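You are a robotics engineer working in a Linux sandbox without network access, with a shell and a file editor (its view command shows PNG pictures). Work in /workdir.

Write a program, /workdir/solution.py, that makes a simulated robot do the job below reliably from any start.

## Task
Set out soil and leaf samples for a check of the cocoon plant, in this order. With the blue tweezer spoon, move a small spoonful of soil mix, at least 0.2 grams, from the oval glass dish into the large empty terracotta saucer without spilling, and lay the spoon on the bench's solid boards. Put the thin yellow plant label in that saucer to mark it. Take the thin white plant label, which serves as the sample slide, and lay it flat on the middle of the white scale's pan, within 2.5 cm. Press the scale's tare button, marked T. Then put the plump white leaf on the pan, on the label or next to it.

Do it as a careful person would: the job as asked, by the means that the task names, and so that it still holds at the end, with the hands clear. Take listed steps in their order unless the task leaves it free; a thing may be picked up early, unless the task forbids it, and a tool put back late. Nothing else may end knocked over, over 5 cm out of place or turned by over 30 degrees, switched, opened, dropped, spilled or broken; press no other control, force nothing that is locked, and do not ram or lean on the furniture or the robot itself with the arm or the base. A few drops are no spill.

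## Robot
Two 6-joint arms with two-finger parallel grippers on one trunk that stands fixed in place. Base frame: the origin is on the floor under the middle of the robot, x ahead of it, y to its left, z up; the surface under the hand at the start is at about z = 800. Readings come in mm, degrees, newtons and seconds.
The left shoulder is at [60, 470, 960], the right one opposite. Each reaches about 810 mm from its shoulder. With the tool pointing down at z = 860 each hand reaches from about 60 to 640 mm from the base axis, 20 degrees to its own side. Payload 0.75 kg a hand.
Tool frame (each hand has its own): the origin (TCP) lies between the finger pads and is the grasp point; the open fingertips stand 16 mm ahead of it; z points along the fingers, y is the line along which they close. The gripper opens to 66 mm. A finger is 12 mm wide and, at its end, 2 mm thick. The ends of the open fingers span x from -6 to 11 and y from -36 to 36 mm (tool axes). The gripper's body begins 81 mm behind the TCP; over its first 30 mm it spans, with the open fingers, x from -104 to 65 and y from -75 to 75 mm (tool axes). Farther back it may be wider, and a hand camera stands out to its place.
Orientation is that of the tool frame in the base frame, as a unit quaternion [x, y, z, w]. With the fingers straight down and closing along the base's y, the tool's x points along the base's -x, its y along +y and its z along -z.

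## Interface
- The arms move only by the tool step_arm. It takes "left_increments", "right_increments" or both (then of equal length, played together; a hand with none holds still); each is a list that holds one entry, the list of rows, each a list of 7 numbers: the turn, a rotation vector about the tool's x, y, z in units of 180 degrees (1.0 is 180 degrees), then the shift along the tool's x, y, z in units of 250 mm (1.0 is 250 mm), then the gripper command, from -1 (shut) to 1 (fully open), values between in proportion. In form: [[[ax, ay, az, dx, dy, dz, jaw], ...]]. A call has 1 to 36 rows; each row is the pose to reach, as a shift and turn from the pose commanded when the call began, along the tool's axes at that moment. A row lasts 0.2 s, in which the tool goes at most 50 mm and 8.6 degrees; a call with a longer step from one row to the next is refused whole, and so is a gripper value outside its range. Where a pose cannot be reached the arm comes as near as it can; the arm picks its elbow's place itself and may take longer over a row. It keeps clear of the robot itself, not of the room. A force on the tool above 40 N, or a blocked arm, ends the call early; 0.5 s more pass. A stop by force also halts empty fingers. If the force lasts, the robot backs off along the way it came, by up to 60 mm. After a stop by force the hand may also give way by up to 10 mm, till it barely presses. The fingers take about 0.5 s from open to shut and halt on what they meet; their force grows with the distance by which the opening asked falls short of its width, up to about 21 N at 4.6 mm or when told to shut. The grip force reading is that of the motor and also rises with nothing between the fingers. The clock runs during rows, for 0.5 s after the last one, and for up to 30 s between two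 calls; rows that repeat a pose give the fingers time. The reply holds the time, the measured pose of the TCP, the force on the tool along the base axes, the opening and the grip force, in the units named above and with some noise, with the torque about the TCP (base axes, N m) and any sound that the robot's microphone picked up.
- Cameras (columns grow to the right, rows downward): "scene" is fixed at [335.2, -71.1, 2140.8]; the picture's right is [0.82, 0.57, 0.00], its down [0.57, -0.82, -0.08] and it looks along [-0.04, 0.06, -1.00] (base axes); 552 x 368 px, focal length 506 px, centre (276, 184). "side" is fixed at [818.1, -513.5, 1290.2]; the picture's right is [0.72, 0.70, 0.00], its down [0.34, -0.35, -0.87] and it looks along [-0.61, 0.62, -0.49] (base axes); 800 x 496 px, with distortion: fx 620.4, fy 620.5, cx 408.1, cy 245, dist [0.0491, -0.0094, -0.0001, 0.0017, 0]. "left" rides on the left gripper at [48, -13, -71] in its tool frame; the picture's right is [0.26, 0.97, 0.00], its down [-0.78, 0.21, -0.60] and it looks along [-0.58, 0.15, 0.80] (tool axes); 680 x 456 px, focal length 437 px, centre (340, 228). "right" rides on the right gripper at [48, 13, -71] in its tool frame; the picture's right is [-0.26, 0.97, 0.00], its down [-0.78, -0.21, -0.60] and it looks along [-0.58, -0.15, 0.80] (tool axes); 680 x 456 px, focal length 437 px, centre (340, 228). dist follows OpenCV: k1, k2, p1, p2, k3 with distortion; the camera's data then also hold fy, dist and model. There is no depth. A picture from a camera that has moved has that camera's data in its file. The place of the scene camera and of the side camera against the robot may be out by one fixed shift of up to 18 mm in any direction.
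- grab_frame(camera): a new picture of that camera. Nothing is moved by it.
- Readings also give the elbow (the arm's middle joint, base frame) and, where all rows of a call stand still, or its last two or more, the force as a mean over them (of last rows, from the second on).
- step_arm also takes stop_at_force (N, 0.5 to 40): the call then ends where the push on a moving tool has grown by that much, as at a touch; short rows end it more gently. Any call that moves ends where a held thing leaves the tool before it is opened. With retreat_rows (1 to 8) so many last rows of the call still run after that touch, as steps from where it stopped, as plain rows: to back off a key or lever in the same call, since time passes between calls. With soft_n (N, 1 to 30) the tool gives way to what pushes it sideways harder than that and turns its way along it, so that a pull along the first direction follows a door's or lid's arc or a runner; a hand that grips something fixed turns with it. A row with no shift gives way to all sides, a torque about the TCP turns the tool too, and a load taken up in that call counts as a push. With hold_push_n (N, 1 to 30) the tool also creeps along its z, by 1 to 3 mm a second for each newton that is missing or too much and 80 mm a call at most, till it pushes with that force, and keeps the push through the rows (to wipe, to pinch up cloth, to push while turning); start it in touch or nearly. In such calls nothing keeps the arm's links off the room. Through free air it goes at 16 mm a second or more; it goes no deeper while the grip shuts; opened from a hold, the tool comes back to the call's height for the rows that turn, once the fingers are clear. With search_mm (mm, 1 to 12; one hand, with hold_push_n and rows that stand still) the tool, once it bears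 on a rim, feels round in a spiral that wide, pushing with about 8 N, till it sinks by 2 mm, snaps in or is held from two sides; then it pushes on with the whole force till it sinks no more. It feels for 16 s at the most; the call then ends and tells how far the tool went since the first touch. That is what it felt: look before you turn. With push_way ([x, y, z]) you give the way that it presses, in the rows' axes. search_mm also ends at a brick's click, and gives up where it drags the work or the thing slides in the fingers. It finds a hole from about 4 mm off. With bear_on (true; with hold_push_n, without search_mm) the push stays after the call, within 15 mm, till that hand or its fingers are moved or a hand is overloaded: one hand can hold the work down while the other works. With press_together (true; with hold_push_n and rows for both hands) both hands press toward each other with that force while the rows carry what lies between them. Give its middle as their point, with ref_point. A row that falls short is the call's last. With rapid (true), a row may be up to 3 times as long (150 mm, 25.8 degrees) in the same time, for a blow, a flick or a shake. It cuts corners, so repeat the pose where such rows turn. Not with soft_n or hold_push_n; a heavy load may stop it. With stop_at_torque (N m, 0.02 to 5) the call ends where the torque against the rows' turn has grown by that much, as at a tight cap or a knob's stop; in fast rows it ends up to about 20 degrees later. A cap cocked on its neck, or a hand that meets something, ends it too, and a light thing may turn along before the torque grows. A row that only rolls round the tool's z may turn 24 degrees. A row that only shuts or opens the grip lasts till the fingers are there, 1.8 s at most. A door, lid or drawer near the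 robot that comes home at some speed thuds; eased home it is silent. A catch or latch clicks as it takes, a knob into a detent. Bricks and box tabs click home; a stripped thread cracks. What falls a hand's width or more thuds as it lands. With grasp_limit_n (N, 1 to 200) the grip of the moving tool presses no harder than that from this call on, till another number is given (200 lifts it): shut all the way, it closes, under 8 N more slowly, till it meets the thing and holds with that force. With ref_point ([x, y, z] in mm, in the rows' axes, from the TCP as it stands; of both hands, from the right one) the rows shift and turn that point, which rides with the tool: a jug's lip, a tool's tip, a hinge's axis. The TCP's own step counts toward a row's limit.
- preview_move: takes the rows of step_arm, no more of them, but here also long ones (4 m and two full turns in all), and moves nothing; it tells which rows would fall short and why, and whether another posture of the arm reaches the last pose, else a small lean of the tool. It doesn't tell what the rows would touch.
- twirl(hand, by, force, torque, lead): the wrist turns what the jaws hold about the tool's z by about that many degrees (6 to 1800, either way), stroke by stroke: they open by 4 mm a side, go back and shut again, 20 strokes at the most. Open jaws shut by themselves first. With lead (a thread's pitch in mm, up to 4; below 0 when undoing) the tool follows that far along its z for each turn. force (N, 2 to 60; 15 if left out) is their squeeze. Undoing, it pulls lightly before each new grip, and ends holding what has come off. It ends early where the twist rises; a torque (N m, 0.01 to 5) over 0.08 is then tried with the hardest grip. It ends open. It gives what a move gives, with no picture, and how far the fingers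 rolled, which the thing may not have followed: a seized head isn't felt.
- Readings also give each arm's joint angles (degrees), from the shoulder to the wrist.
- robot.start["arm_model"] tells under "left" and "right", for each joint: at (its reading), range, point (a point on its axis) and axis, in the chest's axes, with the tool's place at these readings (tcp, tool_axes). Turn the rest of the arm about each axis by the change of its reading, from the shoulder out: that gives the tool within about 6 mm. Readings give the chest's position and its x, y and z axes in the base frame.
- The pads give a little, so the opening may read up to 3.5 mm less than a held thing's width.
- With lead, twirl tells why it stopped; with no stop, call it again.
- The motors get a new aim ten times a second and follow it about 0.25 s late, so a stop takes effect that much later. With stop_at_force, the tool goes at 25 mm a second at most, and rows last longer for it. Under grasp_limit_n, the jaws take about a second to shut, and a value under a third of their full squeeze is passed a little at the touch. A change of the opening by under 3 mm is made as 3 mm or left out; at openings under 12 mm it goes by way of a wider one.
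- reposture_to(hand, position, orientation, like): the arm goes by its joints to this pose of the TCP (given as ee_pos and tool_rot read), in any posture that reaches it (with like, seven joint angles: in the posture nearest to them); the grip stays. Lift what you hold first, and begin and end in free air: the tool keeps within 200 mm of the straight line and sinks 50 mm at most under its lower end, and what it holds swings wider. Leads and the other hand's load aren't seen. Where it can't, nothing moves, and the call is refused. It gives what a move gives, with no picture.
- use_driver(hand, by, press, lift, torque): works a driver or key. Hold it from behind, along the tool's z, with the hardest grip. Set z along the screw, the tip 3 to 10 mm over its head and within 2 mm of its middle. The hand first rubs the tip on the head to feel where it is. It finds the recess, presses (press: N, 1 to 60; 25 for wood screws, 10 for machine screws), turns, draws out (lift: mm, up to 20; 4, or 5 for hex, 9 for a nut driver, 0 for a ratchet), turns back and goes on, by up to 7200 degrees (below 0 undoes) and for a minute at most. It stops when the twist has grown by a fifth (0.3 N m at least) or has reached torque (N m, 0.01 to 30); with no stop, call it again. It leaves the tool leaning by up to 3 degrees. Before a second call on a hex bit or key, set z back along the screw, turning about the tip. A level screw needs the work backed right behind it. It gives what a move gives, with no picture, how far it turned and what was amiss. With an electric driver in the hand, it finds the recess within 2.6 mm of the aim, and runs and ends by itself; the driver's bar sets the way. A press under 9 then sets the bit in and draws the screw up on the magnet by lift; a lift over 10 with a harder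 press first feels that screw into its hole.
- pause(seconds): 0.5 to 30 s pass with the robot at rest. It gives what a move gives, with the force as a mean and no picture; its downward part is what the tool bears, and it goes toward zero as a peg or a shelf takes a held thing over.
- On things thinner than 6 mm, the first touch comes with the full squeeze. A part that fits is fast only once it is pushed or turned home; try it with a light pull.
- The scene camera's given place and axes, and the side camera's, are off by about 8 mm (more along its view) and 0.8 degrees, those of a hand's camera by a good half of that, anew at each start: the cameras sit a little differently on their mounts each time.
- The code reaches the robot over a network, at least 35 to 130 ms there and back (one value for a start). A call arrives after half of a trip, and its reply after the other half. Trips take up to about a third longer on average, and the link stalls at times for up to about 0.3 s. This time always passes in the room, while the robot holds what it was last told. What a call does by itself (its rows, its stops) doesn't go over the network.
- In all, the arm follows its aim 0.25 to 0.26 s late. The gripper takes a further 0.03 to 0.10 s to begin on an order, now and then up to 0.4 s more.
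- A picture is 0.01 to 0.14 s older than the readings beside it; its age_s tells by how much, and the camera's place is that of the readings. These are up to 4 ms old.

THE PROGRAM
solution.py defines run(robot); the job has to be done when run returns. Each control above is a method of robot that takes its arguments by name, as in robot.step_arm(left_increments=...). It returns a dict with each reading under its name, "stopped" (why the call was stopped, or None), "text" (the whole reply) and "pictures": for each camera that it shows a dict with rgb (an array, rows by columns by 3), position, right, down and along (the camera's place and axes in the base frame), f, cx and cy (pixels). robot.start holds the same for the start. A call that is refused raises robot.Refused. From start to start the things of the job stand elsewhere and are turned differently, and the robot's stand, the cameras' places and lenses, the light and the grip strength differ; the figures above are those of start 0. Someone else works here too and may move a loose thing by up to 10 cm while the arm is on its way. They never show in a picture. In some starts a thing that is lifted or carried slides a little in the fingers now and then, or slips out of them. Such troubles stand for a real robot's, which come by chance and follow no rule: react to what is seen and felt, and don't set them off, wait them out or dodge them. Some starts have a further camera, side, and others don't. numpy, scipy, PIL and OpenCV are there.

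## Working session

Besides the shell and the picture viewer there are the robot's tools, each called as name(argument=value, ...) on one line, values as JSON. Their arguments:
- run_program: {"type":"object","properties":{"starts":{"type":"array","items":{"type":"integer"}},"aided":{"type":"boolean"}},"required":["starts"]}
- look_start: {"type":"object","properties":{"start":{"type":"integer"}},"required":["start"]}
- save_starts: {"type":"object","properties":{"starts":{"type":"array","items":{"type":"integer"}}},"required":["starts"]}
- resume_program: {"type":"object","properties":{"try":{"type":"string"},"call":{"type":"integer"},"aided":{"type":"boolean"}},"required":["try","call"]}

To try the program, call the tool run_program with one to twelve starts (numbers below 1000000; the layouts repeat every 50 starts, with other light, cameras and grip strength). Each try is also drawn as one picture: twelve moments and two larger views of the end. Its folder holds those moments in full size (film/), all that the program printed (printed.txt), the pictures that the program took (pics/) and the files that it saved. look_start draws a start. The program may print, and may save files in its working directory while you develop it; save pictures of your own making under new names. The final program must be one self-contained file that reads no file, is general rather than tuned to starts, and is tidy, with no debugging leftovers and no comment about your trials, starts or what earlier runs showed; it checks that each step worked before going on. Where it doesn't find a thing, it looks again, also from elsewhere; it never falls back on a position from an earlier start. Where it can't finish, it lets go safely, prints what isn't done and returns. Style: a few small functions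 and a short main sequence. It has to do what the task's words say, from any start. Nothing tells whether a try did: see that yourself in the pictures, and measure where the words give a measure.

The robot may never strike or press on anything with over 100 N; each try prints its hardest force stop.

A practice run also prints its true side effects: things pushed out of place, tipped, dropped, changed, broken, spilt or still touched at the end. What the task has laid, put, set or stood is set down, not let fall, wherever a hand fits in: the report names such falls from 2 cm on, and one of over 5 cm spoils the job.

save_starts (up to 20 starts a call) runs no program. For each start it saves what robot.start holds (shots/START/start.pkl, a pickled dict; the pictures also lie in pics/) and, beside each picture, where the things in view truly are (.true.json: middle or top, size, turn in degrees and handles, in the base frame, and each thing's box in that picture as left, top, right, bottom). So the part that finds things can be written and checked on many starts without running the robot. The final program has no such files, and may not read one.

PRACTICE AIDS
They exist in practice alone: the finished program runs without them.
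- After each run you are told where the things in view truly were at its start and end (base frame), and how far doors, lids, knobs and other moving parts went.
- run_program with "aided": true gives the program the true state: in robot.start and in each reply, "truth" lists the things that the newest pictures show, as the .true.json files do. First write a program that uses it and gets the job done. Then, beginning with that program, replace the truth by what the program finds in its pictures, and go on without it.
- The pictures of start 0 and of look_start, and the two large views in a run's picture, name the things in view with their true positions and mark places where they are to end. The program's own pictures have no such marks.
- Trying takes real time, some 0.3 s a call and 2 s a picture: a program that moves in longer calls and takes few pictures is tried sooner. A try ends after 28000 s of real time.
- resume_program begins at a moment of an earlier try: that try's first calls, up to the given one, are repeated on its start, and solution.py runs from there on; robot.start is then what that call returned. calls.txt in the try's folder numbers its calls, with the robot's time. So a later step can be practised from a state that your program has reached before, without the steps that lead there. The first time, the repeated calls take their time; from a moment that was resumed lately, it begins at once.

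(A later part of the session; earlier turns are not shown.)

```bash
cd /workdir && wc -l src/*.py && cat build.sh && cat src/a_arm.py
```

```text
  327 src/a_arm.py
  334 src/b_see.py
  251 src/c_hand.py
  281 src/d_job.py
 1193 total
#!/bin/sh
# build.sh [extra dev files]
cd /workdir; cat src/a_arm.py src/b_see.py src/c_hand.py src/d_job.py "$@" > solution.py; python3 -m py_compile solution.py && wc -l solution.py
"""Sets out soil and leaf samples with two soft arms, guided by their hand cameras.

Each arm first surveys its half of the bench and works out its own joint and camera errors from the
board seams and the outlines of things. Every thing is then looked at afresh before it is touched.
Lengths are in mm; a frame or pose is a 4 x 4 matrix in the base frame unless said otherwise.
"""
from collections import namedtuple
from itertools import product

import cv2
import numpy as np
from scipy.optimize import least_squares
from scipy.spatial.transform import Rotation

BENCH = 800.0          # height of the bench top
BOARD = 120.0          # width of each of its four solid boards
CLEAR = 935.0          # fingertip height that passes over everything on the boards
TIP = 16.0             # fingertips ahead of the grasp point
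OPEN = 66.0
FOCAL, CENTRE = 436.6, np.array([339.5, 227.5])
PIXELS = np.mgrid[:456, :680][::-1].transpose(1, 2, 0).astype(float)

JOINTS = [0, 1, 3, 4, 5, 6]
SAG = np.array([0, -0.4, 0.35, 0, 0, 0])                  # degrees that each joint rests off its command
FRICTION = np.array([0.18, 0.4, 0.5, 0.2, 0.28, 0.15])    # and trails it by when moving
SHOULDER_SAG, SHOULDER_FRICTION = 1.57, 0.63              # what the shoulder adds for each unit of load
# How large the unknown errors may be: joint offsets, camera turn and shift, flex under load, base height.
ERROR_SPREAD = np.array([1, 1, 1, 3, 2, 3] + [1, 1, 2.5, 6, 6, 8] + [0.01, 0.5, 0.5, 2, 2, 0.01] + [3])


class Trouble(Exception):
    """A step did not work out."""


# ---------------------------------------------------------------- geometry

def turn(vector):
    return cv2.Rodrigues(np.asarray(vector, float))[0]


def turn_of(matrix):
    return Rotation.from_matrix(matrix[:3, :3]).as_rotvec()


def pose(position=(0, 0, 0), axes=np.eye(3)):
    frame = np.eye(4)
    frame[:3, :3], frame[:3, 3] = axes, position
    return frame


def inverse(frame):
    return pose(-frame[:3, :3].T @ frame[:3, 3], frame[:3, :3].T)


def apply(frame, points):
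    return np.asarray(points, float) @ frame[:3, :3].T + frame[:3, 3]


def shifted(frame, by):
    return pose(frame[:3, 3] + by, frame[:3, :3])


def raised(frame, by):
    return shifted(frame, [0, 0, by])


def nudged(frame, six):
    """The frame turned about its own origin (degrees) and shifted, both along the outer axes."""
    return pose(frame[:3, 3] + six[3:], turn(np.radians(six[:3])) @ frame[:3, :3])


def heading(yaw, pitch=0.0):
    """Axes whose x points along the compass angle yaw, dipped by pitch."""
    return turn([0, 0, np.radians(yaw)]) @ turn([0, np.radians(pitch), 0])


def yaw_of(direction):
    return np.degrees(np.arctan2(direction[1], direction[0]))


def tip_pose(point, yaw=0.0, lean=0.0, tilt=0.0):
    """Tool pose with the fingertips at point, pointing down, by lean toward yaw and by tilt to its left."""
    axes = heading(yaw) @ turn([np.radians(tilt), 0, 0]) @ heading(0, -lean) @ np.diag([-1.0, 1.0, -1.0])
    return pose(np.asarray(point, float) - TIP * axes[:, 2], axes)


def blend(a, b, share):
    swing = turn((1 - share) * turn_of(a[:3, :3] @ b[:3, :3].T))
    return pose(a[:3, 3] + share * (b[:3, 3] - a[:3, 3]), swing @ b[:3, :3])


def distance(a, b):
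    return np.linalg.norm(a[:3, 3] - b[:3, 3])


def angle(a, b):
    return np.degrees(np.linalg.norm(turn_of(a[:3, :3] @ b[:3, :3].T)))


def eased(count):
    """Shares of a way, one for each row, that start and end slowly."""
    share = np.arange(1, np.ceil(count) + 1) / np.ceil(count)
    return share - 0.4 * np.sin(2 * np.pi * share) / (2 * np.pi)


# ---------------------------------------------------------------- moving one arm

class Chain:
    """Forward and inverse kinematics of one arm, from the robot's own model."""

    def __init__(self, start, side):
        model = start["arm_model"][side]
        chest = pose(start["chest position"], np.array(start["chest axes"]).T)
        self.home = np.radians(model["at"])[JOINTS]
        self.limits = np.radians(model["range"])[JOINTS] + np.radians([4, -4])
        self.limits[2, 0] = np.radians(20)
        self.points = apply(chest, model["point"])[JOINTS]
        axes = np.array(model["axis"])[JOINTS] @ chest[:3, :3].T
        self.axes = axes / np.linalg.norm(axes, axis=1)[:, None]
        self.tool = pose(start[side + "_ee_pos"],
                         Rotation.from_matrix(chest[:3, :3] @ np.array(model["tool_axes"]).T).as_matrix())
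        self.shoulder, elbow, wrist = self.points[[1, 2, 4]]
        self.wrist = apply(inverse(self.tool), wrist)
        self.span = np.linalg.norm(elbow - self.shoulder) + np.linalg.norm(wrist - elbow)

    def forward(self, q):
        """The tool's pose and its Jacobian."""
        frame, axes, points = np.eye(4), [], []
        for axis, point, change in zip(self.axes, self.points, q - self.home):
            axes.append(frame[:3, :3] @ axis)
            points.append(apply(frame, point))
            swing = turn(axis * change)
            frame = frame @ pose(point - swing @ point, swing)
        frame = frame @ self.tool
        return frame, np.vstack([np.cross(axes, frame[:3, 3] - points).T, np.transpose(axes)])

    def load(self, q):
        """Lever of the hand's weight about each joint, in units of 400 mm."""
        frame, jacobian = self.forward(q)
        return (jacobian[2] + np.cross(jacobian[3:].T, -120 * frame[:3, 2])[:, 2]) / 400

    def solve(self, goal, q):
        """Joint angles for goal, found from q, and what is left of the error."""
        weight = np.array([1, 1, 1, 200, 200, 200.0])
        for _ in range(40):
            frame, jacobian = self.forward(q)
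            error = weight * np.r_[goal[:3, 3] - frame[:3, 3], turn_of(goal[:3, :3] @ frame[:3, :3].T)]
            if np.linalg.norm(error) < 0.02:
                break
            jacobian = jacobian * weight[:, None]
            step = np.linalg.solve(jacobian.T @ jacobian + 16 * np.eye(6), jacobian.T @ error)
            q = np.clip(q + step / max(1, np.abs(step).max() / 0.3), *self.limits.T)
        return q, np.linalg.norm(error)


class Arm:
    """Moves the true tool of one soft arm, making up for its joint errors, sag and friction."""

    def __init__(self, robot, side):
        self.robot, self.side, self.reply = robot, side, robot.start
        self.sign = 1 if side == "left" else -1
        self.chain = Chain(robot.start, side)
        s = self.sign
        axes = [[0.256 * s, 0.967, 0], [-0.775, 0.205 * s, -0.597], [-0.577, 0.153 * s, 0.802]]
        self.drawn_mount = pose([48, -12.75 * s, -70.8], Rotation.from_matrix(np.transpose(axes)).as_matrix())
        self.mount = shifted(self.drawn_mount, [-3.5, 0, 0])     # the camera as seen from the true tool
        self.errors = np.zeros(len(ERROR_SPREAD))
        self.learned = np.zeros((2, 6))                          # further lag, going down and going up
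        self.opening = OPEN
        self.rest()
        self.command, self.anchored = self.reading(), False

    def read(self, name):
        return self.reply[f"{self.side}_{name}"]

    def reading(self):
        return pose(self.read("ee_pos"), Rotation.from_quat(self.read("tool_rot")).as_matrix())

    def joints(self):
        return self.chain.solve(self.reading(), np.radians(self.read("joint angles"))[JOINTS])[0]

    def rest(self):
        self.aim, self.direction = self.joints(), np.zeros(6)

    def anchor(self):
        """Makes the commanded pose known exactly by commanding an absolute one."""
        goal = raised(self.reading(), 5)
        self.reply = self.robot.reposture_to(
            hand=self.side, position=goal[:3, 3].tolist(), like=self.read("joint angles"),
            orientation=Rotation.from_matrix(goal[:3, :3]).as_quat().tolist())
        self.command, self.anchored = goal, True
        self.rest()

    def bend(self, q, errors):
        """How far the links truly stand from the motor angles q."""
        return np.radians(errors[:6] + errors[12:18] * self.chain.load(q))

    def camera(self, q, errors):
        links = raised(self.chain.forward(q + self.bend(q, errors))[0], errors[18])
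        return links @ nudged(np.eye(4), errors[6:12]) @ self.drawn_mount

    def tool(self, q=None):
        """Where the tool truly is, at the present or the given motor angles."""
        return self.camera(self.joints() if q is None else q, self.errors) @ inverse(self.mount)

    def motors(self, goal, near):
        """Motor angles close to near that bring the true tool to goal, or None."""
        links = goal @ self.mount @ inverse(nudged(np.eye(4), self.errors[6:12]) @ self.drawn_mount)
        links = raised(links, -self.errors[18])
        if np.linalg.norm(apply(links, self.chain.wrist) - self.chain.shoulder) > self.chain.span:
            return None
        q, error = self.chain.solve(links, near)
        return q - self.bend(q, self.errors) if error < 1 else None

    def posture(self, goal):
        """The motor angles for goal that twist the wrist least, or None."""
        found = [self.motors(goal, self.chain.home * [1, 1, 1, 1, 1, 0] + [0, 0, 0, 0, 0, roll]) for roll in (0, 2, -2)]
        return min((q for q in found if q is not None), key=lambda q: 2 * abs(q[3]) + abs(q[5]), default=None)

    def lag(self, q):
        """How far the joints stay from their command while moving as they now do."""
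        load = np.eye(6)[1] * -self.chain.load(q)
        lag = SAG + SHOULDER_SAG * load - self.direction * (FRICTION + SHOULDER_FRICTION * np.abs(load))
        upward = (self.direction + 1) / 2
        return np.radians(lag) + upward * self.learned[1] + (1 - upward) * self.learned[0]

    def send(self, aims, **options):
        """Plays rows through the motor angles, leading each joint by its lag."""
        goals = [self.command]
        for q in aims:
            moving = np.abs(q - self.aim) > 5e-4
            self.direction = np.where(moving, np.sign(q - self.aim), self.direction)
            self.aim = np.where(moving, q, self.aim)
            last, goal = goals[-1], self.chain.forward(q - self.lag(q))[0]
            count = 1 + int(max(distance(last, goal) / 45, angle(last, goal) / 8))
            goals += [blend(last, goal, (k + 1) / count) for k in range(count)]
        heard = ""
        for batch in (goals[first:first + 36] for first in range(1, len(goals), 36)):
            steps = [inverse(self.command) @ goal for goal in batch]
            rows = np.array([[*(turn_of(s) / np.pi), *(s[:3, 3] / 250), 2 * self.opening / OPEN - 1] for s in steps])
            self.reply = self.robot.step_arm(**{self.side + "_increments": [rows.tolist()]}, **options)
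            self.command, heard = batch[-1], heard + self.reply["text"]
            if self.reply["stopped"]:
                self.rest()
                self.command, self.anchored = self.reading(), False
                raise Trouble(f"the {self.side} arm was stopped: {self.reply['stopped']}")
        return heard

    def path(self, q, goals, speed=32.0, spin=6.0):
        """Motor angles, row by row from q, for straight lines through the goals, or None."""
        here, aims = self.tool(q), []
        for goal in goals:
            for share in eased(1.4 * max(distance(here, goal) / speed, angle(here, goal) / spin, 0.5)):
                q = self.motors(blend(here, goal, share), q)
                if q is None:
                    return None
                aims.append(q)
            here = goal
        return aims

    def move(self, *goals, speed=32.0, spin=6.0, within=None, wait=1):
        """Takes the tool through the goals at so many mm and degrees a row; returns the replies' text."""
        aims = self.path(self.aim, goals, speed, spin)
        if aims is None:
            raise Trouble(f"the {self.side} hand cannot reach {np.round(goals[-1][:3, 3])}")
        heard = self.send(aims + aims[-1:] * wait)
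        if within:
            self.settle(aims[-1], within)
        return heard

    def settle(self, q, within):
        """Learns what each joint still lacks and closes in on the motor angles q."""
        for _ in range(4):
            now = self.joints()
            if distance(self.tool(now), self.tool(q)) < within and angle(self.tool(now), self.tool(q)) < 1.5:
                return
            lack = np.where(np.abs(now - q) < 0.04, now - q, 0)
            self.learned[(self.direction > 0).astype(int), np.arange(6)] += 0.7 * np.clip(lack, -0.01, 0.01)
            self.aim = np.where(np.abs(lack) > 3e-3, now, q)
            self.send([q, q])

    def close_in(self, goal):
        """Goes straight to a goal where the fingers may touch something, settling just short of it."""
        here = self.tool(self.aim)
        self.move(blend(goal, here, min(1, 6 / distance(here, goal))), speed=8, within=1)
        self.move(goal, speed=3)

    def in_reach(self, frame):
        """Whether the wrist gets there with the elbow well bent; a stretched arm takes its friction for a push."""
        return np.linalg.norm(apply(frame, self.chain.wrist) - self.chain.shoulder) < self.chain.span - 30

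    def above(self, frame):
        """The pose over frame at the travelling height, drawn in if it would stretch the arm."""
        frame = raised(frame, max(0, CLEAR - apply(frame, [0, 0, TIP])[2]))
        outward = apply(frame, self.chain.wrist) - self.chain.shoulder
        level = np.hypot(*outward[:2])
        excess = level - np.sqrt(max(0, (self.chain.span - 50) ** 2 - outward[2] ** 2))
        return shifted(frame, outward * [1, 1, 0] * -max(0, excess) / level)

    def rise(self):
        here = self.tool(self.aim)
        if distance(here, self.above(here)) > 2:
            self.move(self.above(here), speed=22)
        if not self.anchored:
            self.anchor()

    def travel(self, goal, opening, within=None):
        """Rises, swings over by the joints and comes down to goal."""
        self.rise()
        self.opening, q = opening, self.posture(self.above(goal))
        if q is None:
            raise Trouble(f"the {self.side} hand cannot get over {np.round(goal[:3, 3])}")
        rows = np.degrees(np.abs(q - self.aim) / [3, 3, 4, 6, 6, 7]).max()
        aims = [self.aim + share * (q - self.aim) for share in eased(1.4 * rows + 1)]
        descent = self.path(q, [goal])
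        if descent is None:
            raise Trouble(f"the {self.side} hand cannot reach {np.round(goal[:3, 3])}")
        self.send(aims + descent + descent[-1:])
        if within:
            self.settle(descent[-1], within)

    def grip(self, opening, rows=4, sink=0.0, **options):
        """Works the fingers while the hand sinks by that much, or else rests in the middle of its friction."""
        self.rest()
        self.opening = opening
        aims = sink > 1 and self.path(self.aim, [raised(self.tool(), -sink)], speed=sink / 3) or [self.aim]
        self.send(aims + aims[-1:] * (rows - 1), **options)
```

```bash
cd /workdir && cat src/c_hand.py
```

```text
# ---------------------------------------------------------------- one arm with its camera

# Views of an arm's half of the bench: x, distance from the middle, camera range, inward yaw and lean.
SURVEY = [(400, 260, 380, 0, -10), (320, 270, 340, 40, -10), (400, 30, 380, 50, 5), (560, 200, 360, 20, 20),
          (450, 250, 300, 80, 20), (330, 280, 300, 110, 10), (450, 330, 330, 45, -8), (570, 330, 330, -25, 10),
          (600, 220, 290, 0, 28), (430, 250, 280, -35, -10)]
# What a hand has to keep clear of: half length, half width, rounding and height.
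BLOCKS = {"saucer": (0, 0, 68, 20), "small saucer": (0, 0, 58, 18), "pot": (0, 0, 42, 62),
          "soil": (48, 0, 115, 53), "scale": (90, 65, 20, 19)}
SUPPORTS = {"yellow label": "pot", "button": "scale", "leaf on the scale": "scale"}
# How things are held: the squeeze, and the least and the greatest gap that the fingers then read.
GRIPS = {"spoon": (200, 4, 11), "yellow label": (5, 13, 18), "white label": (5, 13, 18),
         "leaf": (3, 6, 24), "leaf on the scale": (3, 6, 24)}

Held = namedtuple("Held", "name tool origin")     # the tool in the thing's frame; the frame it was taken from
Way = namedtuple("Way", "cost poses opening")     # one way to do something: tool poses to go through


def hand_points(gap):
    """Points along the fingers and under their rack and the housings on both sides of it, in the tool frame."""
    edges = [np.linspace(wedge[:8:2], wedge[8::2], 9).reshape(-1, 3) for wedge in fingers(gap)[:2]]
    rack = list(product((-28, 28), np.linspace(-75, 75, 7), [-72]))
    housings = [(x, y, z) for x, z in ((-112, -115), (-100, -90), (-65, -100), (48, -64), (65, -80)) for y in (-28, 0, 28)]
    return np.concatenate(edges + [rack, housings])


def hover(tool):
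    """The pose from which the fingers come down to tool."""
    return raised(tool @ pose([0, 0, -25]), 15)


class Hand(Arm):
    """An arm with what its camera has shown of the bench and what its fingers hold."""

    def __init__(self, robot, side, landmarks, others):
        super().__init__(robot, side)
        self.landmarks, self.names = landmarks, landmarks + others
        self.wood = self.front = self.held = None
        self.known, self.guesses = {}, []
        self.holes = []            # spots dug in the soil
        self.rearward = None       # the way from the scale's button to its pan
        self.clicked = False       # whether the tare button has clicked
        self.fumbled = False       # whether the last thing held was lost rather than set down

    def on_boards(self, points, margin=0):
        return np.abs(points[..., 0] - self.front - 2 * BOARD) < 2 * BOARD + margin

    def outward(self, frame):
        return yaw_of(frame[:3, 3] - self.chain.shoulder)

    def go(self, goal, opening=OPEN, within=None):
        """Goes to goal over everything on the boards; a held thing goes in straight lines."""
        if not self.held:
            return self.travel(goal, opening, within)
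        self.rise()
        self.move(self.above(goal), goal, speed=22, within=within)
        self.check_grip()

    def park(self):
        self.go(tip_pose([300, 380 * self.sign, 1060]))

    def look(self):
        rgb = self.robot.grab_frame(camera=self.side)["pictures"][self.side]["rgb"]
        return View(self, rgb, self.joints(), self.read("finger_gap"))

    def view_pose(self, point, reach, axes, row=140):
        """The pose with those axes from which the camera shows point at that range, in that row of its picture."""
        ray = rays(pose(axes=axes) @ self.mount, [340, row])
        return pose(point - axes @ self.mount[:3, 3] - reach * ray / np.linalg.norm(ray), axes)

    def look_at(self, frame, reach):
        """A picture of the place; a held spoon stays as it is turned."""
        if self.held and self.held.name == "spoon":
            choices = [self.tool(self.aim)]
        else:
            choices = [tip_pose([0, 0, 0], self.outward(frame), lean) for lean in (0, -15, 15, -30, 30, 45)]
        goals = [self.view_pose(frame[:3, 3], reach, choice[:3, :3], 90 if self.held else 140) for choice in choices]
        costs = [k + self.strain([goal]) if goal[0, 3] > 150 else np.inf for k, goal in enumerate(goals)]
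        if min(costs) < np.inf:
            self.go(goals[np.argmin(costs)])
        return self.look()

    def survey(self):
        """Looks over this half of the bench; the first time, that also calibrates the arm."""
        views = []
        for x, y, reach, yaw, lean in SURVEY:
            axes = tip_pose([0, 0, 0], -self.sign * yaw, lean)[:3, :3]
            self.go(self.view_pose(np.array([x, self.sign * y, BENCH]), reach, axes))
            views.append(self.look())
        if self.front is None:
            self.calibrate(views)
        self.guesses = [group[0] for group in grouped(self.sight(views, self.names))]
        self.known.update({seen.name: seen.frame for seen in reversed(self.guesses)})

    def sight(self, views, names):
        """What the views show of those kinds; a patch counts for the kind that explains it best."""
        found = []
        for view in views:
            rivals = sorted((seen for name in names for seen in view.find(name)), key=lambda seen: -seen.match)
            found += [seen for k, seen in enumerate(rivals)
                      if not any(np.ptp([seen.edge.mean(0), rival.edge.mean(0)], 0).max() < 25
                                 and KINDS[seen.name].colour == KINDS[rival.name].colour for rival in rivals[:k])]
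        return [seen for seen in found if seen.name != "pot" or self.sign * seen.frame[1, 3] > 0]

    def calibrate(self, views):
        self.wood = wood_colour(views)
        self.mount = true_mount(self.mount, views)
        seams = [(view, line) for view in views for line in view.seams()]
        if len(seams) < 6:
            raise Trouble("too few board seams are in view")
        adjust(self, seams, [], (8, 2))
        for slacks in ((8, 2), (1, 0.5), None):
            places, origin = seam_places(seams)
            self.front = 185 + (origin - 185) % BOARD
            seams = [seam for seam, x in zip(seams, places) if x < self.front + 3.6 * BOARD]
            if slacks:
                groups = grouped([seen for seen in self.sight(views, self.landmarks) if seen.match > 0.85])
                adjust(self, seams, [group for group in groups if len(group) > 1], slacks)

    def find_near(self, name, frame, reach):
        """The thing as a picture that is centred on it shows it, or None if it is nowhere near frame."""
        for factor in (1, 1.7, 1, 1):
            found = [seen for seen in self.look_at(frame, reach * factor).find(name)
                     if distance(seen.frame, frame) < 150]
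            if found and factor == 1 and distance(found[0].frame, frame) < 25:
                return found[0]
            if not found and factor > 1:
                break
            frame = found[0].frame if found else frame
        return None

    def locate(self, name):
        """Looks at the thing afresh, and searches for it if it is not where it was last seen."""
        reach = 190 + 1.1 * np.ptp(np.concatenate(KINDS[name].parts)[:, 1])
        for search in range(3):
            if search and not self.held:
                self.survey()
            places = [self.known[name]] if name in self.known else []
            places += [seen.frame for seen in self.guesses if seen.name == name][1:3]
            for place in places:
                seen = self.find_near(name, place, reach)
                if seen:
                    self.known[name] = seen.frame
                    return seen
        raise Trouble(f"the {name} was not found")

    def room(self, points, but=None):
        """How far the points stay from the known things, but one, and from what may stand beyond them."""
        x, y, z = (points - [self.front, 0, BENCH]).T
        names = BLOCKS.keys() & self.known.keys()
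        outermost = max([self.sign * self.known[name][1, 3] for name in names
                         if self.known[name][0, 3] > self.front + 2.7 * BOARD], default=0)
        spare = [np.maximum(4 * BOARD + 10 - x, z - 170),                                     # the rack behind
                 np.maximum.reduce([2.4 * BOARD - x, outermost + 130 - self.sign * y, z - 120])]   # the row of pots
        for name in names - {but}:
            *half, rounding, height = BLOCKS[name]
            local = apply(inverse(self.known[name]), points)[:, :2]
            beside = np.linalg.norm(np.maximum(np.abs(local) - half, 0), axis=1) - rounding
            spare.append(np.maximum(beside, z - height))
        return np.min(spare, 0)

    def strain(self, poses):
        """What it costs that the elbow or the wrist comes near straight on the way through the poses."""
        if not all(map(self.in_reach, poses)):
            return np.inf
        over = self.above(poses[0])
        q = self.aim if self.held else self.posture(over)
        aims = None if q is None else self.path(q, [over, *poses], 60, 15)
        elbow, wrist = (0, 0) if aims is None else np.degrees(np.abs(aims).min(0))[[2, 4]]
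        return max(0, 55 - elbow) / 3 + max(0, 25 - wrist) / 4 if wrist > 14 else np.inf

    def choose(self, ways, into=None):
        """The way that costs least, counting strain and a lack of room, except in the thing that it leads into."""
        load = apply(inverse(self.held.tool), np.concatenate(KINDS[self.held.name].parts)) if self.held else np.zeros((0, 3))

        def with_room(way):
            points = np.concatenate([apply(frame, np.r_[hand_points(way.opening), load]) for frame in way.poses])
            lack = max(0, 12 - self.room(points, into).min())
            return way._replace(cost=way.cost + 0.2 * lack + 0.05 * lack ** 2)

        best = Way(np.inf, None, None)
        for way in sorted(map(with_room, ways), key=lambda way: way.cost):
            if way.cost >= best.cost:
                break
            best = min(best, way._replace(cost=way.cost + self.strain(way.poses)), key=lambda way: way.cost)
        if best.poses is None:
            raise Trouble(f"the {self.side} arm has no way to get there")
        return best

    def approach(self, name, ways):
        """Goes to the start of the best of ways(the thing's pose) and checks the thing from there; gives the rest."""
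        confirmed = False
        for _ in range(4):
            frame = self.known[name]
            way = self.choose(ways(frame), SUPPORTS.get(name, name))
            self.go(way.poses[0], way.opening, within=2)
            seen = self.look().track(name, frame)
            if seen and distance(seen.frame, frame) < 12:
                self.known[name] = seen.frame
            elif not confirmed:
                confirmed = distance(self.locate(name).frame, frame) < 6
                continue
            return [self.known[name] @ inverse(frame) @ later for later in way.poses[1:]]
        raise Trouble(f"the {name} is not where it was seen")

    def check_grip(self):
        name = self.held.name
        if not GRIPS[name][1] < self.read("finger_gap") < GRIPS[name][2]:
            raise Trouble(f"the {name} is not between the fingers")

    def take(self, name, grasps):
        """Picks the thing up in the best of the ways that grasps(its pose) offers."""
        self.locate(name)
        grasp, = self.approach(name, grasps)
        sink = abs(grasp[2, 1]) * (self.opening - 12) / 2     # the lower finger of a tilted hand rises as it shuts
        self.close_in(raised(grasp, sink))
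        self.grip(0, 8, sink, grasp_limit_n=GRIPS[name][0])
        self.held = Held(name, inverse(self.known[name]) @ self.tool(), self.known[name])
        self.check_grip()
        self.move(hover(grasp), speed=10)
        self.check_grip()

    def setting(self, cost, frame):
        """The way that sets the held thing down at frame."""
        tool = frame @ self.held.tool
        return Way(cost, [raised(tool, 40), tool], GRIPS[self.held.name][2] + 10)

    def set_down(self, tool):
        """Lowers the hand to that pose, lets go and rises."""
        self.close_in(tool)
        self.check_grip()
        self.grip(self.read("finger_gap") + 12)
        self.known[self.held.name], self.held, self.fumbled = tool @ inverse(self.held.tool), None, False
        self.move(hover(tool), speed=10)

    def recover(self):
        """Puts back what the fingers still hold, and leaves them open and clear of everything."""
        if self.held:
            self.grip(0)
            name, grasp, origin = self.held
            self.fumbled, tool = self.read("finger_gap") < 3, raised(origin @ grasp, 1)
            if self.fumbled:
                self.known[name] = pose([*(self.tool() @ inverse(grasp))[:2, 3], origin[2, 3]], origin[:3, :3])
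            elif distance(self.tool(), tool) > 10:
                self.rise()
                self.move(self.above(tool), hover(tool), tool, speed=15, within=1)
        self.held = None
        self.grip(np.clip(self.read("finger_gap"), 26, OPEN))
        self.rise()
```

```bash
cd /workdir && cat src/d_job.py
```

```text
# ---------------------------------------------------------------- the job

LIP = pose([-71, 0, 0])       # the spoon's frame as seen from the lip of its bowl
FLOOR = 5.0                   # height of the saucer's floor
TWO_GRAINS = 150              # square mm that two of the largest grains cover, each of nearly 0.2 g
LABEL_AREA = 1500             # square mm
WRITING = 155                 # square mm that the writing on a label covers
# The lip's way over the saucer's floor: distance along the heading, height and pitch.
POUR = [(0, 70, -4), (2, 32, 0), (7, 23, 30), (10, 23, 60), (10, 25, 85)]
SPOON_POINTS = np.concatenate([np.linspace([-73, y, 0], [71, y, 0], 12) for y in (-10, 10)])


def wrapped(degrees):
    return (degrees + 180) % 360 - 180


def grasp_way(cost, tool, opening):
    return Way(cost, [hover(tool), tool], opening)


def spoon_grasps(frame):
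    """By the neck, if possible with the fingers leaning so far toward the bowl that it can be dipped and tipped."""
    return [grasp_way(abs(lean - 48) / 5, tip_pose(apply(frame, [12, 0, 0]), yaw_of(frame[:3, 0]), lean), 26)
            for lean in (48, 30, 15, 0, -15)]


def spoon_course(point, yaw, course, swing=0):
    """The spoon's poses when its lip follows a course laid out from the point, swinging round as it tips upright."""
    return [pose(point, heading(yaw)) @ pose([along, 0, z], heading(swing * pitch / 90, pitch)) @ LIP
            for along, z, pitch in course]


def scoop(hand):
    """Dips the spoon at a fresh spot, well away from the dish's wall."""
    soil, ways = hand.known["soil"], []
    depths = np.array([21, 19.5, 17]) + 1.5 * min(len(hand.holes), 3)     # deeper after a spoonful that fell short
    strokes = {pitch: [(-85, 65, 20), (-35, 28, pitch), (-25, 6, pitch), (15, -depth, pitch), (30, 2 - depth, pitch - 4),
                       (35, 0, 11), (36, 38, -4)] for pitch, depth in zip((30, 24, 19), depths)}
    for dx, dy, yaw, pitch in product(range(-105, 106, 15), range(-60, 61, 10), range(0, 180, 15), strokes):
        spoons = spoon_course(apply(soil, [dx, dy, 0]), yaw, strokes[pitch])
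        points = np.concatenate([apply(spoon, SPOON_POINTS) for spoon in spoons])
        low = apply(inverse(soil), points[points[:, 2] < BENCH + 62])
        outermost = np.hypot(low[:, 0] / 138, low[:, 1] / 96).max()
        if outermost < 0.9:
            poses = [spoon @ hand.held.tool for spoon in spoons]
            dug = sum(max(0, 30 - distance(poses[-1], hole)) for hole in hand.holes)
            ways.append(Way(10 * max(outermost - 0.7, 0) + abs(yaw - 75) / 15 + (30 - pitch) / 3 + dug / 5, poses, 8))
    start, *stroke = hand.choose(ways, "soil").poses
    hand.go(start, within=2)
    seen = hand.look().track("soil", soil)
    if not seen or distance(seen.frame, soil) > 25:
        raise Trouble("the dish is not where it was seen")
    hand.holes.append(stroke[-1])
    hand.move(*stroke, speed=6, spin=3, wait=3)


def pour(hand):
    """Tips the spoon low over the saucer and then, a little higher, past upright so that no grain stays in it."""
    def ways(saucer):
        for yaw, swing, height in product(range(0, 140, 10), range(0, 106, 15), (40, 55)):
            spoons = spoon_course(apply(saucer, [0, 0, FLOOR]), yaw, POUR + [(5, height, 105)], swing)
            cost = abs(yaw - 75) / 30 + abs(swing - 45) / 60 + (height - 40) / 10
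            yield Way(cost, [spoon @ hand.held.tool for spoon in spoons], 8)

    poses = hand.approach("saucer", ways)
    hand.move(*poses, speed=7, spin=4, wait=5)
    hand.move(raised(poses[1], 70), speed=15)


def lay_spoon(hand):
    """Lays the held spoon near its old place, along the boards and clear of everything else."""
    ways = []
    for yaw, dx, dy in product(range(70, 131, 15), range(-60, 61, 15), range(-150, 61, 15)):
        frame = pose([*hand.held.origin[:2, 3] + [dx, dy], BENCH + 6], heading(yaw))
        points = apply(frame, SPOON_POINTS)
        if hand.on_boards(points, -20).all() and hand.room(points).min() > 20:
            ways.append(hand.setting(abs(yaw - 100) / 15 + np.hypot(dx, dy) / 30, frame))
    over, tool = hand.choose(ways).poses
    hand.go(over)
    hand.set_down(tool)


def granules(hand):
    """Points in the saucer's frame, one for each square mm, where something grey or dark covers its floor."""
    seen, span = hand.locate("saucer"), np.arange(-56, 56.1, 0.5)
    view, floor = seen.view, raised(seen.frame, FLOOR + 3)
    x, y = np.meshgrid(span, span)
    red = np.log(view.rgb[..., 0] + 10.0)
    dark = cv2.morphologyEx(view.plan_view(red, floor, span, span), cv2.MORPH_BLACKHAT, disc(20)) > 0.35
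    grey = view.plan_view(view.colour("clay"), floor, span, span) < -0.1
    covered = (dark | grey) & (view.plan_view(view.free(), floor, span, span) > 0.99) & (np.hypot(x, y) < 54)
    covered = cv2.morphologyEx(covered.astype(np.uint8), cv2.MORPH_OPEN, disc(3)) > 0
    return np.c_[x[covered], y[covered], 0 * x[covered]][::4]


def take_spoon(hand):
    """Takes the spoon, and turns it on the boards first if the hand cannot lean enough the way it lies."""
    hand.take("spoon", spoon_grasps)
    if hand.held.tool[0, 2] < np.sin(np.radians(40)):
        lay_spoon(hand)
        hand.take("spoon", spoon_grasps)


def enough_soil(hand):
    return len(granules(hand)) > TWO_GRAINS


def move_soil(hand):
    hand.locate("soil")
    take_spoon(hand)
    scoop(hand)
    pour(hand)
    lay_spoon(hand)


def spoon_put_away(hand):
    """Whether the spoon lies free on the boards, with nothing but blue to be seen in its bowl."""
    spoon = hand.locate("spoon").frame
    bowl, points, span = spoon @ pose([49, 0, 5]), apply(spoon, SPOON_POINTS), np.arange(-15, 16.0)
    view = hand.look_at(bowl, 200)
    foreign = view.plan_view((view.colour("blue") < -0.25) & view.free(), bowl, span, span[12:-12])
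    return foreign.sum() < 12 and hand.on_boards(points).all() and hand.room(points).min() > 0 and not hand.fumbled


def put_spoon_away(hand):
    take_spoon(hand)
    pour(hand)
    lay_spoon(hand)


def saucer_marked(hand):
    """Whether half a label's worth of yellow shows within the saucer's rim."""
    seen, span = hand.locate("saucer"), np.arange(-65, 65.1)
    yellow = seen.view.plan_view((seen.view.colour("yellow") > 0) & seen.view.free(), raised(seen.frame, 10), span, span)
    return yellow[np.hypot(*np.meshgrid(span, span)) < 65].sum() > LABEL_AREA / 2


def mark_saucer(hand):
    def grasps(frame):
        return [grasp_way(abs(wrapped(yaw - hand.outward(frame))) / 90 + abs(lean - 25) / 10,
                          tip_pose(apply(frame, [0, 0, -5]), yaw, lean), 30)
                for yaw in yaw_of(frame[:3, 0]) + np.array([0, 180]) for lean in (25, 15, 5, 35, 45)]

    def places(saucer):
        for swing, aside in product(range(-90, 91, 15), (0, 8, -8)):
            frame = pose([*saucer[:2, 3], BENCH + FLOOR + 9], heading(yaw_of(hand.held.origin[:3, 0]) + swing))
            frame = frame @ pose([0, aside, 0])
            x, y, _ = np.abs(apply(inverse(frame), saucer[:3, 3] + soil)).T
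            yield hand.setting(abs(swing) / 60 + abs(aside) / 16 + np.sum(y < np.where(x < 12, 20, 10)) / 15, frame)

    soil = granules(hand) @ hand.known["saucer"][:3, :3].T
    hand.take("yellow label", grasps)
    hand.set_down(*hand.approach("saucer", places))


def pan_of(hand, scale):
    """The frame of the pan's middle, with x pointing away from the scale's button."""
    return scale @ pose(axes=heading(0 if scale[:3, 0] @ hand.rearward > 0 else 180)) @ pose([18, 0, 17.8])


def marks_on_pan(hand):
    """Points on the pan, one for each square mm, that are darker than their surroundings: writing and shadows."""
    button, scale = hand.locate("button").frame, hand.locate("scale").frame
    hand.rearward = scale[:3, 3] - button[:3, 3]
    pan, span = pan_of(hand, scale), np.arange(-62, 62.1, 0.5)
    view = hand.look_at(pan, 260)
    grey = view.plan_view(view.grey(), pan, span, span)
    free = view.plan_view(view.free(), pan, span, span) > 0.99
    depth = cv2.morphologyEx(np.where(free, grey, np.median(grey[free])), cv2.MORPH_BLACKHAT, disc(25))
    return span[np.argwhere(depth > 0.18)[::4, ::-1]]


def slide_laid(hand):
    marks = marks_on_pan(hand)
    return len(marks) > WRITING / 2 and np.linalg.norm(marks.mean(0)) < 30


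def lay_slide(hand):
    def grasps(frame):
        return [grasp_way(abs(lean - 60) / 5, tip_pose(apply(frame, [38, 0, -4]), yaw_of(frame[:3, 0]), lean), 32)
                for lean in (60, 50, 70)]

    def places(scale):
        centre = pan_of(hand, scale)[:3, 3] + [0, 0, 7]
        return [hand.setting(abs(swing) / 30, pose(centre, heading(yaw_of(hand.held.origin[:3, 0]) + swing)))
                for swing in range(-90, 91, 15)]

    hand.take("white label", grasps)
    hand.set_down(*hand.approach("scale", places))


def tared(hand):
    return hand.clicked


def press_tare(hand):
    def presses(button):
        tools = [(abs(swing) / 45, tip_pose(apply(button, [0, 0, 20.5]), hand.outward(button) + swing))
                 for swing in (0, 45, -45)]
        return [Way(cost, [raised(tool, 25), tool], 20) for cost, tool in tools]

    hand.locate("button")
    tool, = hand.approach("button", presses)
    hand.grip(0, grasp_limit_n=200)
    hand.move(raised(tool, 5), speed=8, within=1)
    hand.clicked = any("click" in hand.move(raised(tool, -depth), speed=3) for depth in (3, 6, 9, 13, 17))
    hand.move(raised(tool, 30), speed=10)


def leaf_added(hand):
    return len(marks_on_pan(hand)) > 2 * WRITING and not hand.fumbled


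def add_leaf(hand):
    def grasps(frame):
        for flip, twist, lean, tilt in product((0, 180), (0, 20, -20, 40, -40, 55, -55), (10, -5, 25, -25, 40, 52), (0, 10, -10, 20, -20)):
            yaw = yaw_of(frame[:3, 0]) + flip + twist
            tool = tip_pose(frame[:3, 3], yaw, lean, tilt)
            tool = raised(tool, frame[2, 3] - 4 - apply(tool, hand_points(12))[:, 2].min())
            cost = abs(twist) / 10 + abs(lean - 10) / 20 + abs(tilt) / 5 + abs(wrapped(yaw - hand.outward(frame))) / 90
            yield grasp_way(cost, tool, 24 + 0.33 * abs(twist))

    def places(scale):
        pan = pan_of(hand, scale)
        slide = pose(pan[:3, 3], heading(yaw_of(hand.known["white label"][:3, 0])))
        for yaw, aside in product(range(0, 360, 30), (20, -20)):
            way = hand.setting(0, slide @ pose([0, aside, 6.5], heading(yaw)))
            twist = wrapped(yaw_of(way.poses[0][:3, 1]) - 90 - hand.outward(pan))
            yield way._replace(cost=2 * abs(np.sin(np.radians(yaw))) + abs(twist) / 90)

    name = "leaf"
    if hand.fumbled and hand.look_at(hand.known["scale"], 260).find("leaf on the scale"):
        name = "leaf on the scale"
        hand.known[name] = raised(hand.known["scale"], 23)
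    hand.take(name, grasps)
    hand.set_down(*hand.approach("scale", places))


def safely(action, hand):
    """What the action gives; after trouble, the hand lets go of what it holds and moves clear."""
    try:
        return action(hand)
    except (Trouble, hand.robot.Refused, ValueError) as trouble:
        print(f"{action.__name__}: {trouble}")
        return action is not Hand.recover and safely(Hand.recover, hand) and None


def attempt(hand, is_done, step):
    """Does a step, a few times if need be, till it is seen to be done."""
    for _ in range(6):
        if hand.front is None:
            safely(Hand.survey, hand)
        elif safely(is_done, hand):
            return True
        else:
            safely(step, hand)
    return hand.front is not None and safely(is_done, hand)


def run(robot):
    right = Hand(robot, "right", ["saucer", "pot"], ["soil", "spoon", "yellow label"])
    left = Hand(robot, "left", ["scale", "button", "small saucer"], ["pot", "soil", "white label", "leaf"])
    steps = [(right, enough_soil, move_soil, "soil into the saucer"),
             (right, spoon_put_away, put_spoon_away, "empty spoon onto the boards"),
             (right, saucer_marked, mark_saucer, "yellow label into the saucer"),
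             (left, slide_laid, lay_slide, "white label onto the pan"),
             (left, tared, press_tare, "tare"),
             (left, leaf_added, add_leaf, "leaf onto the pan")]
    working = left
    while steps:
        hand, is_done, step, _ = steps[0]
        if hand is not working:
            safely(Hand.park, working)
            working = hand
        if not attempt(hand, is_done, step):
            break
        steps.pop(0)
    safely(Hand.park, working)
    print("Not done: " + ", ".join(words for *_, words in steps) if steps else "All done.")
```

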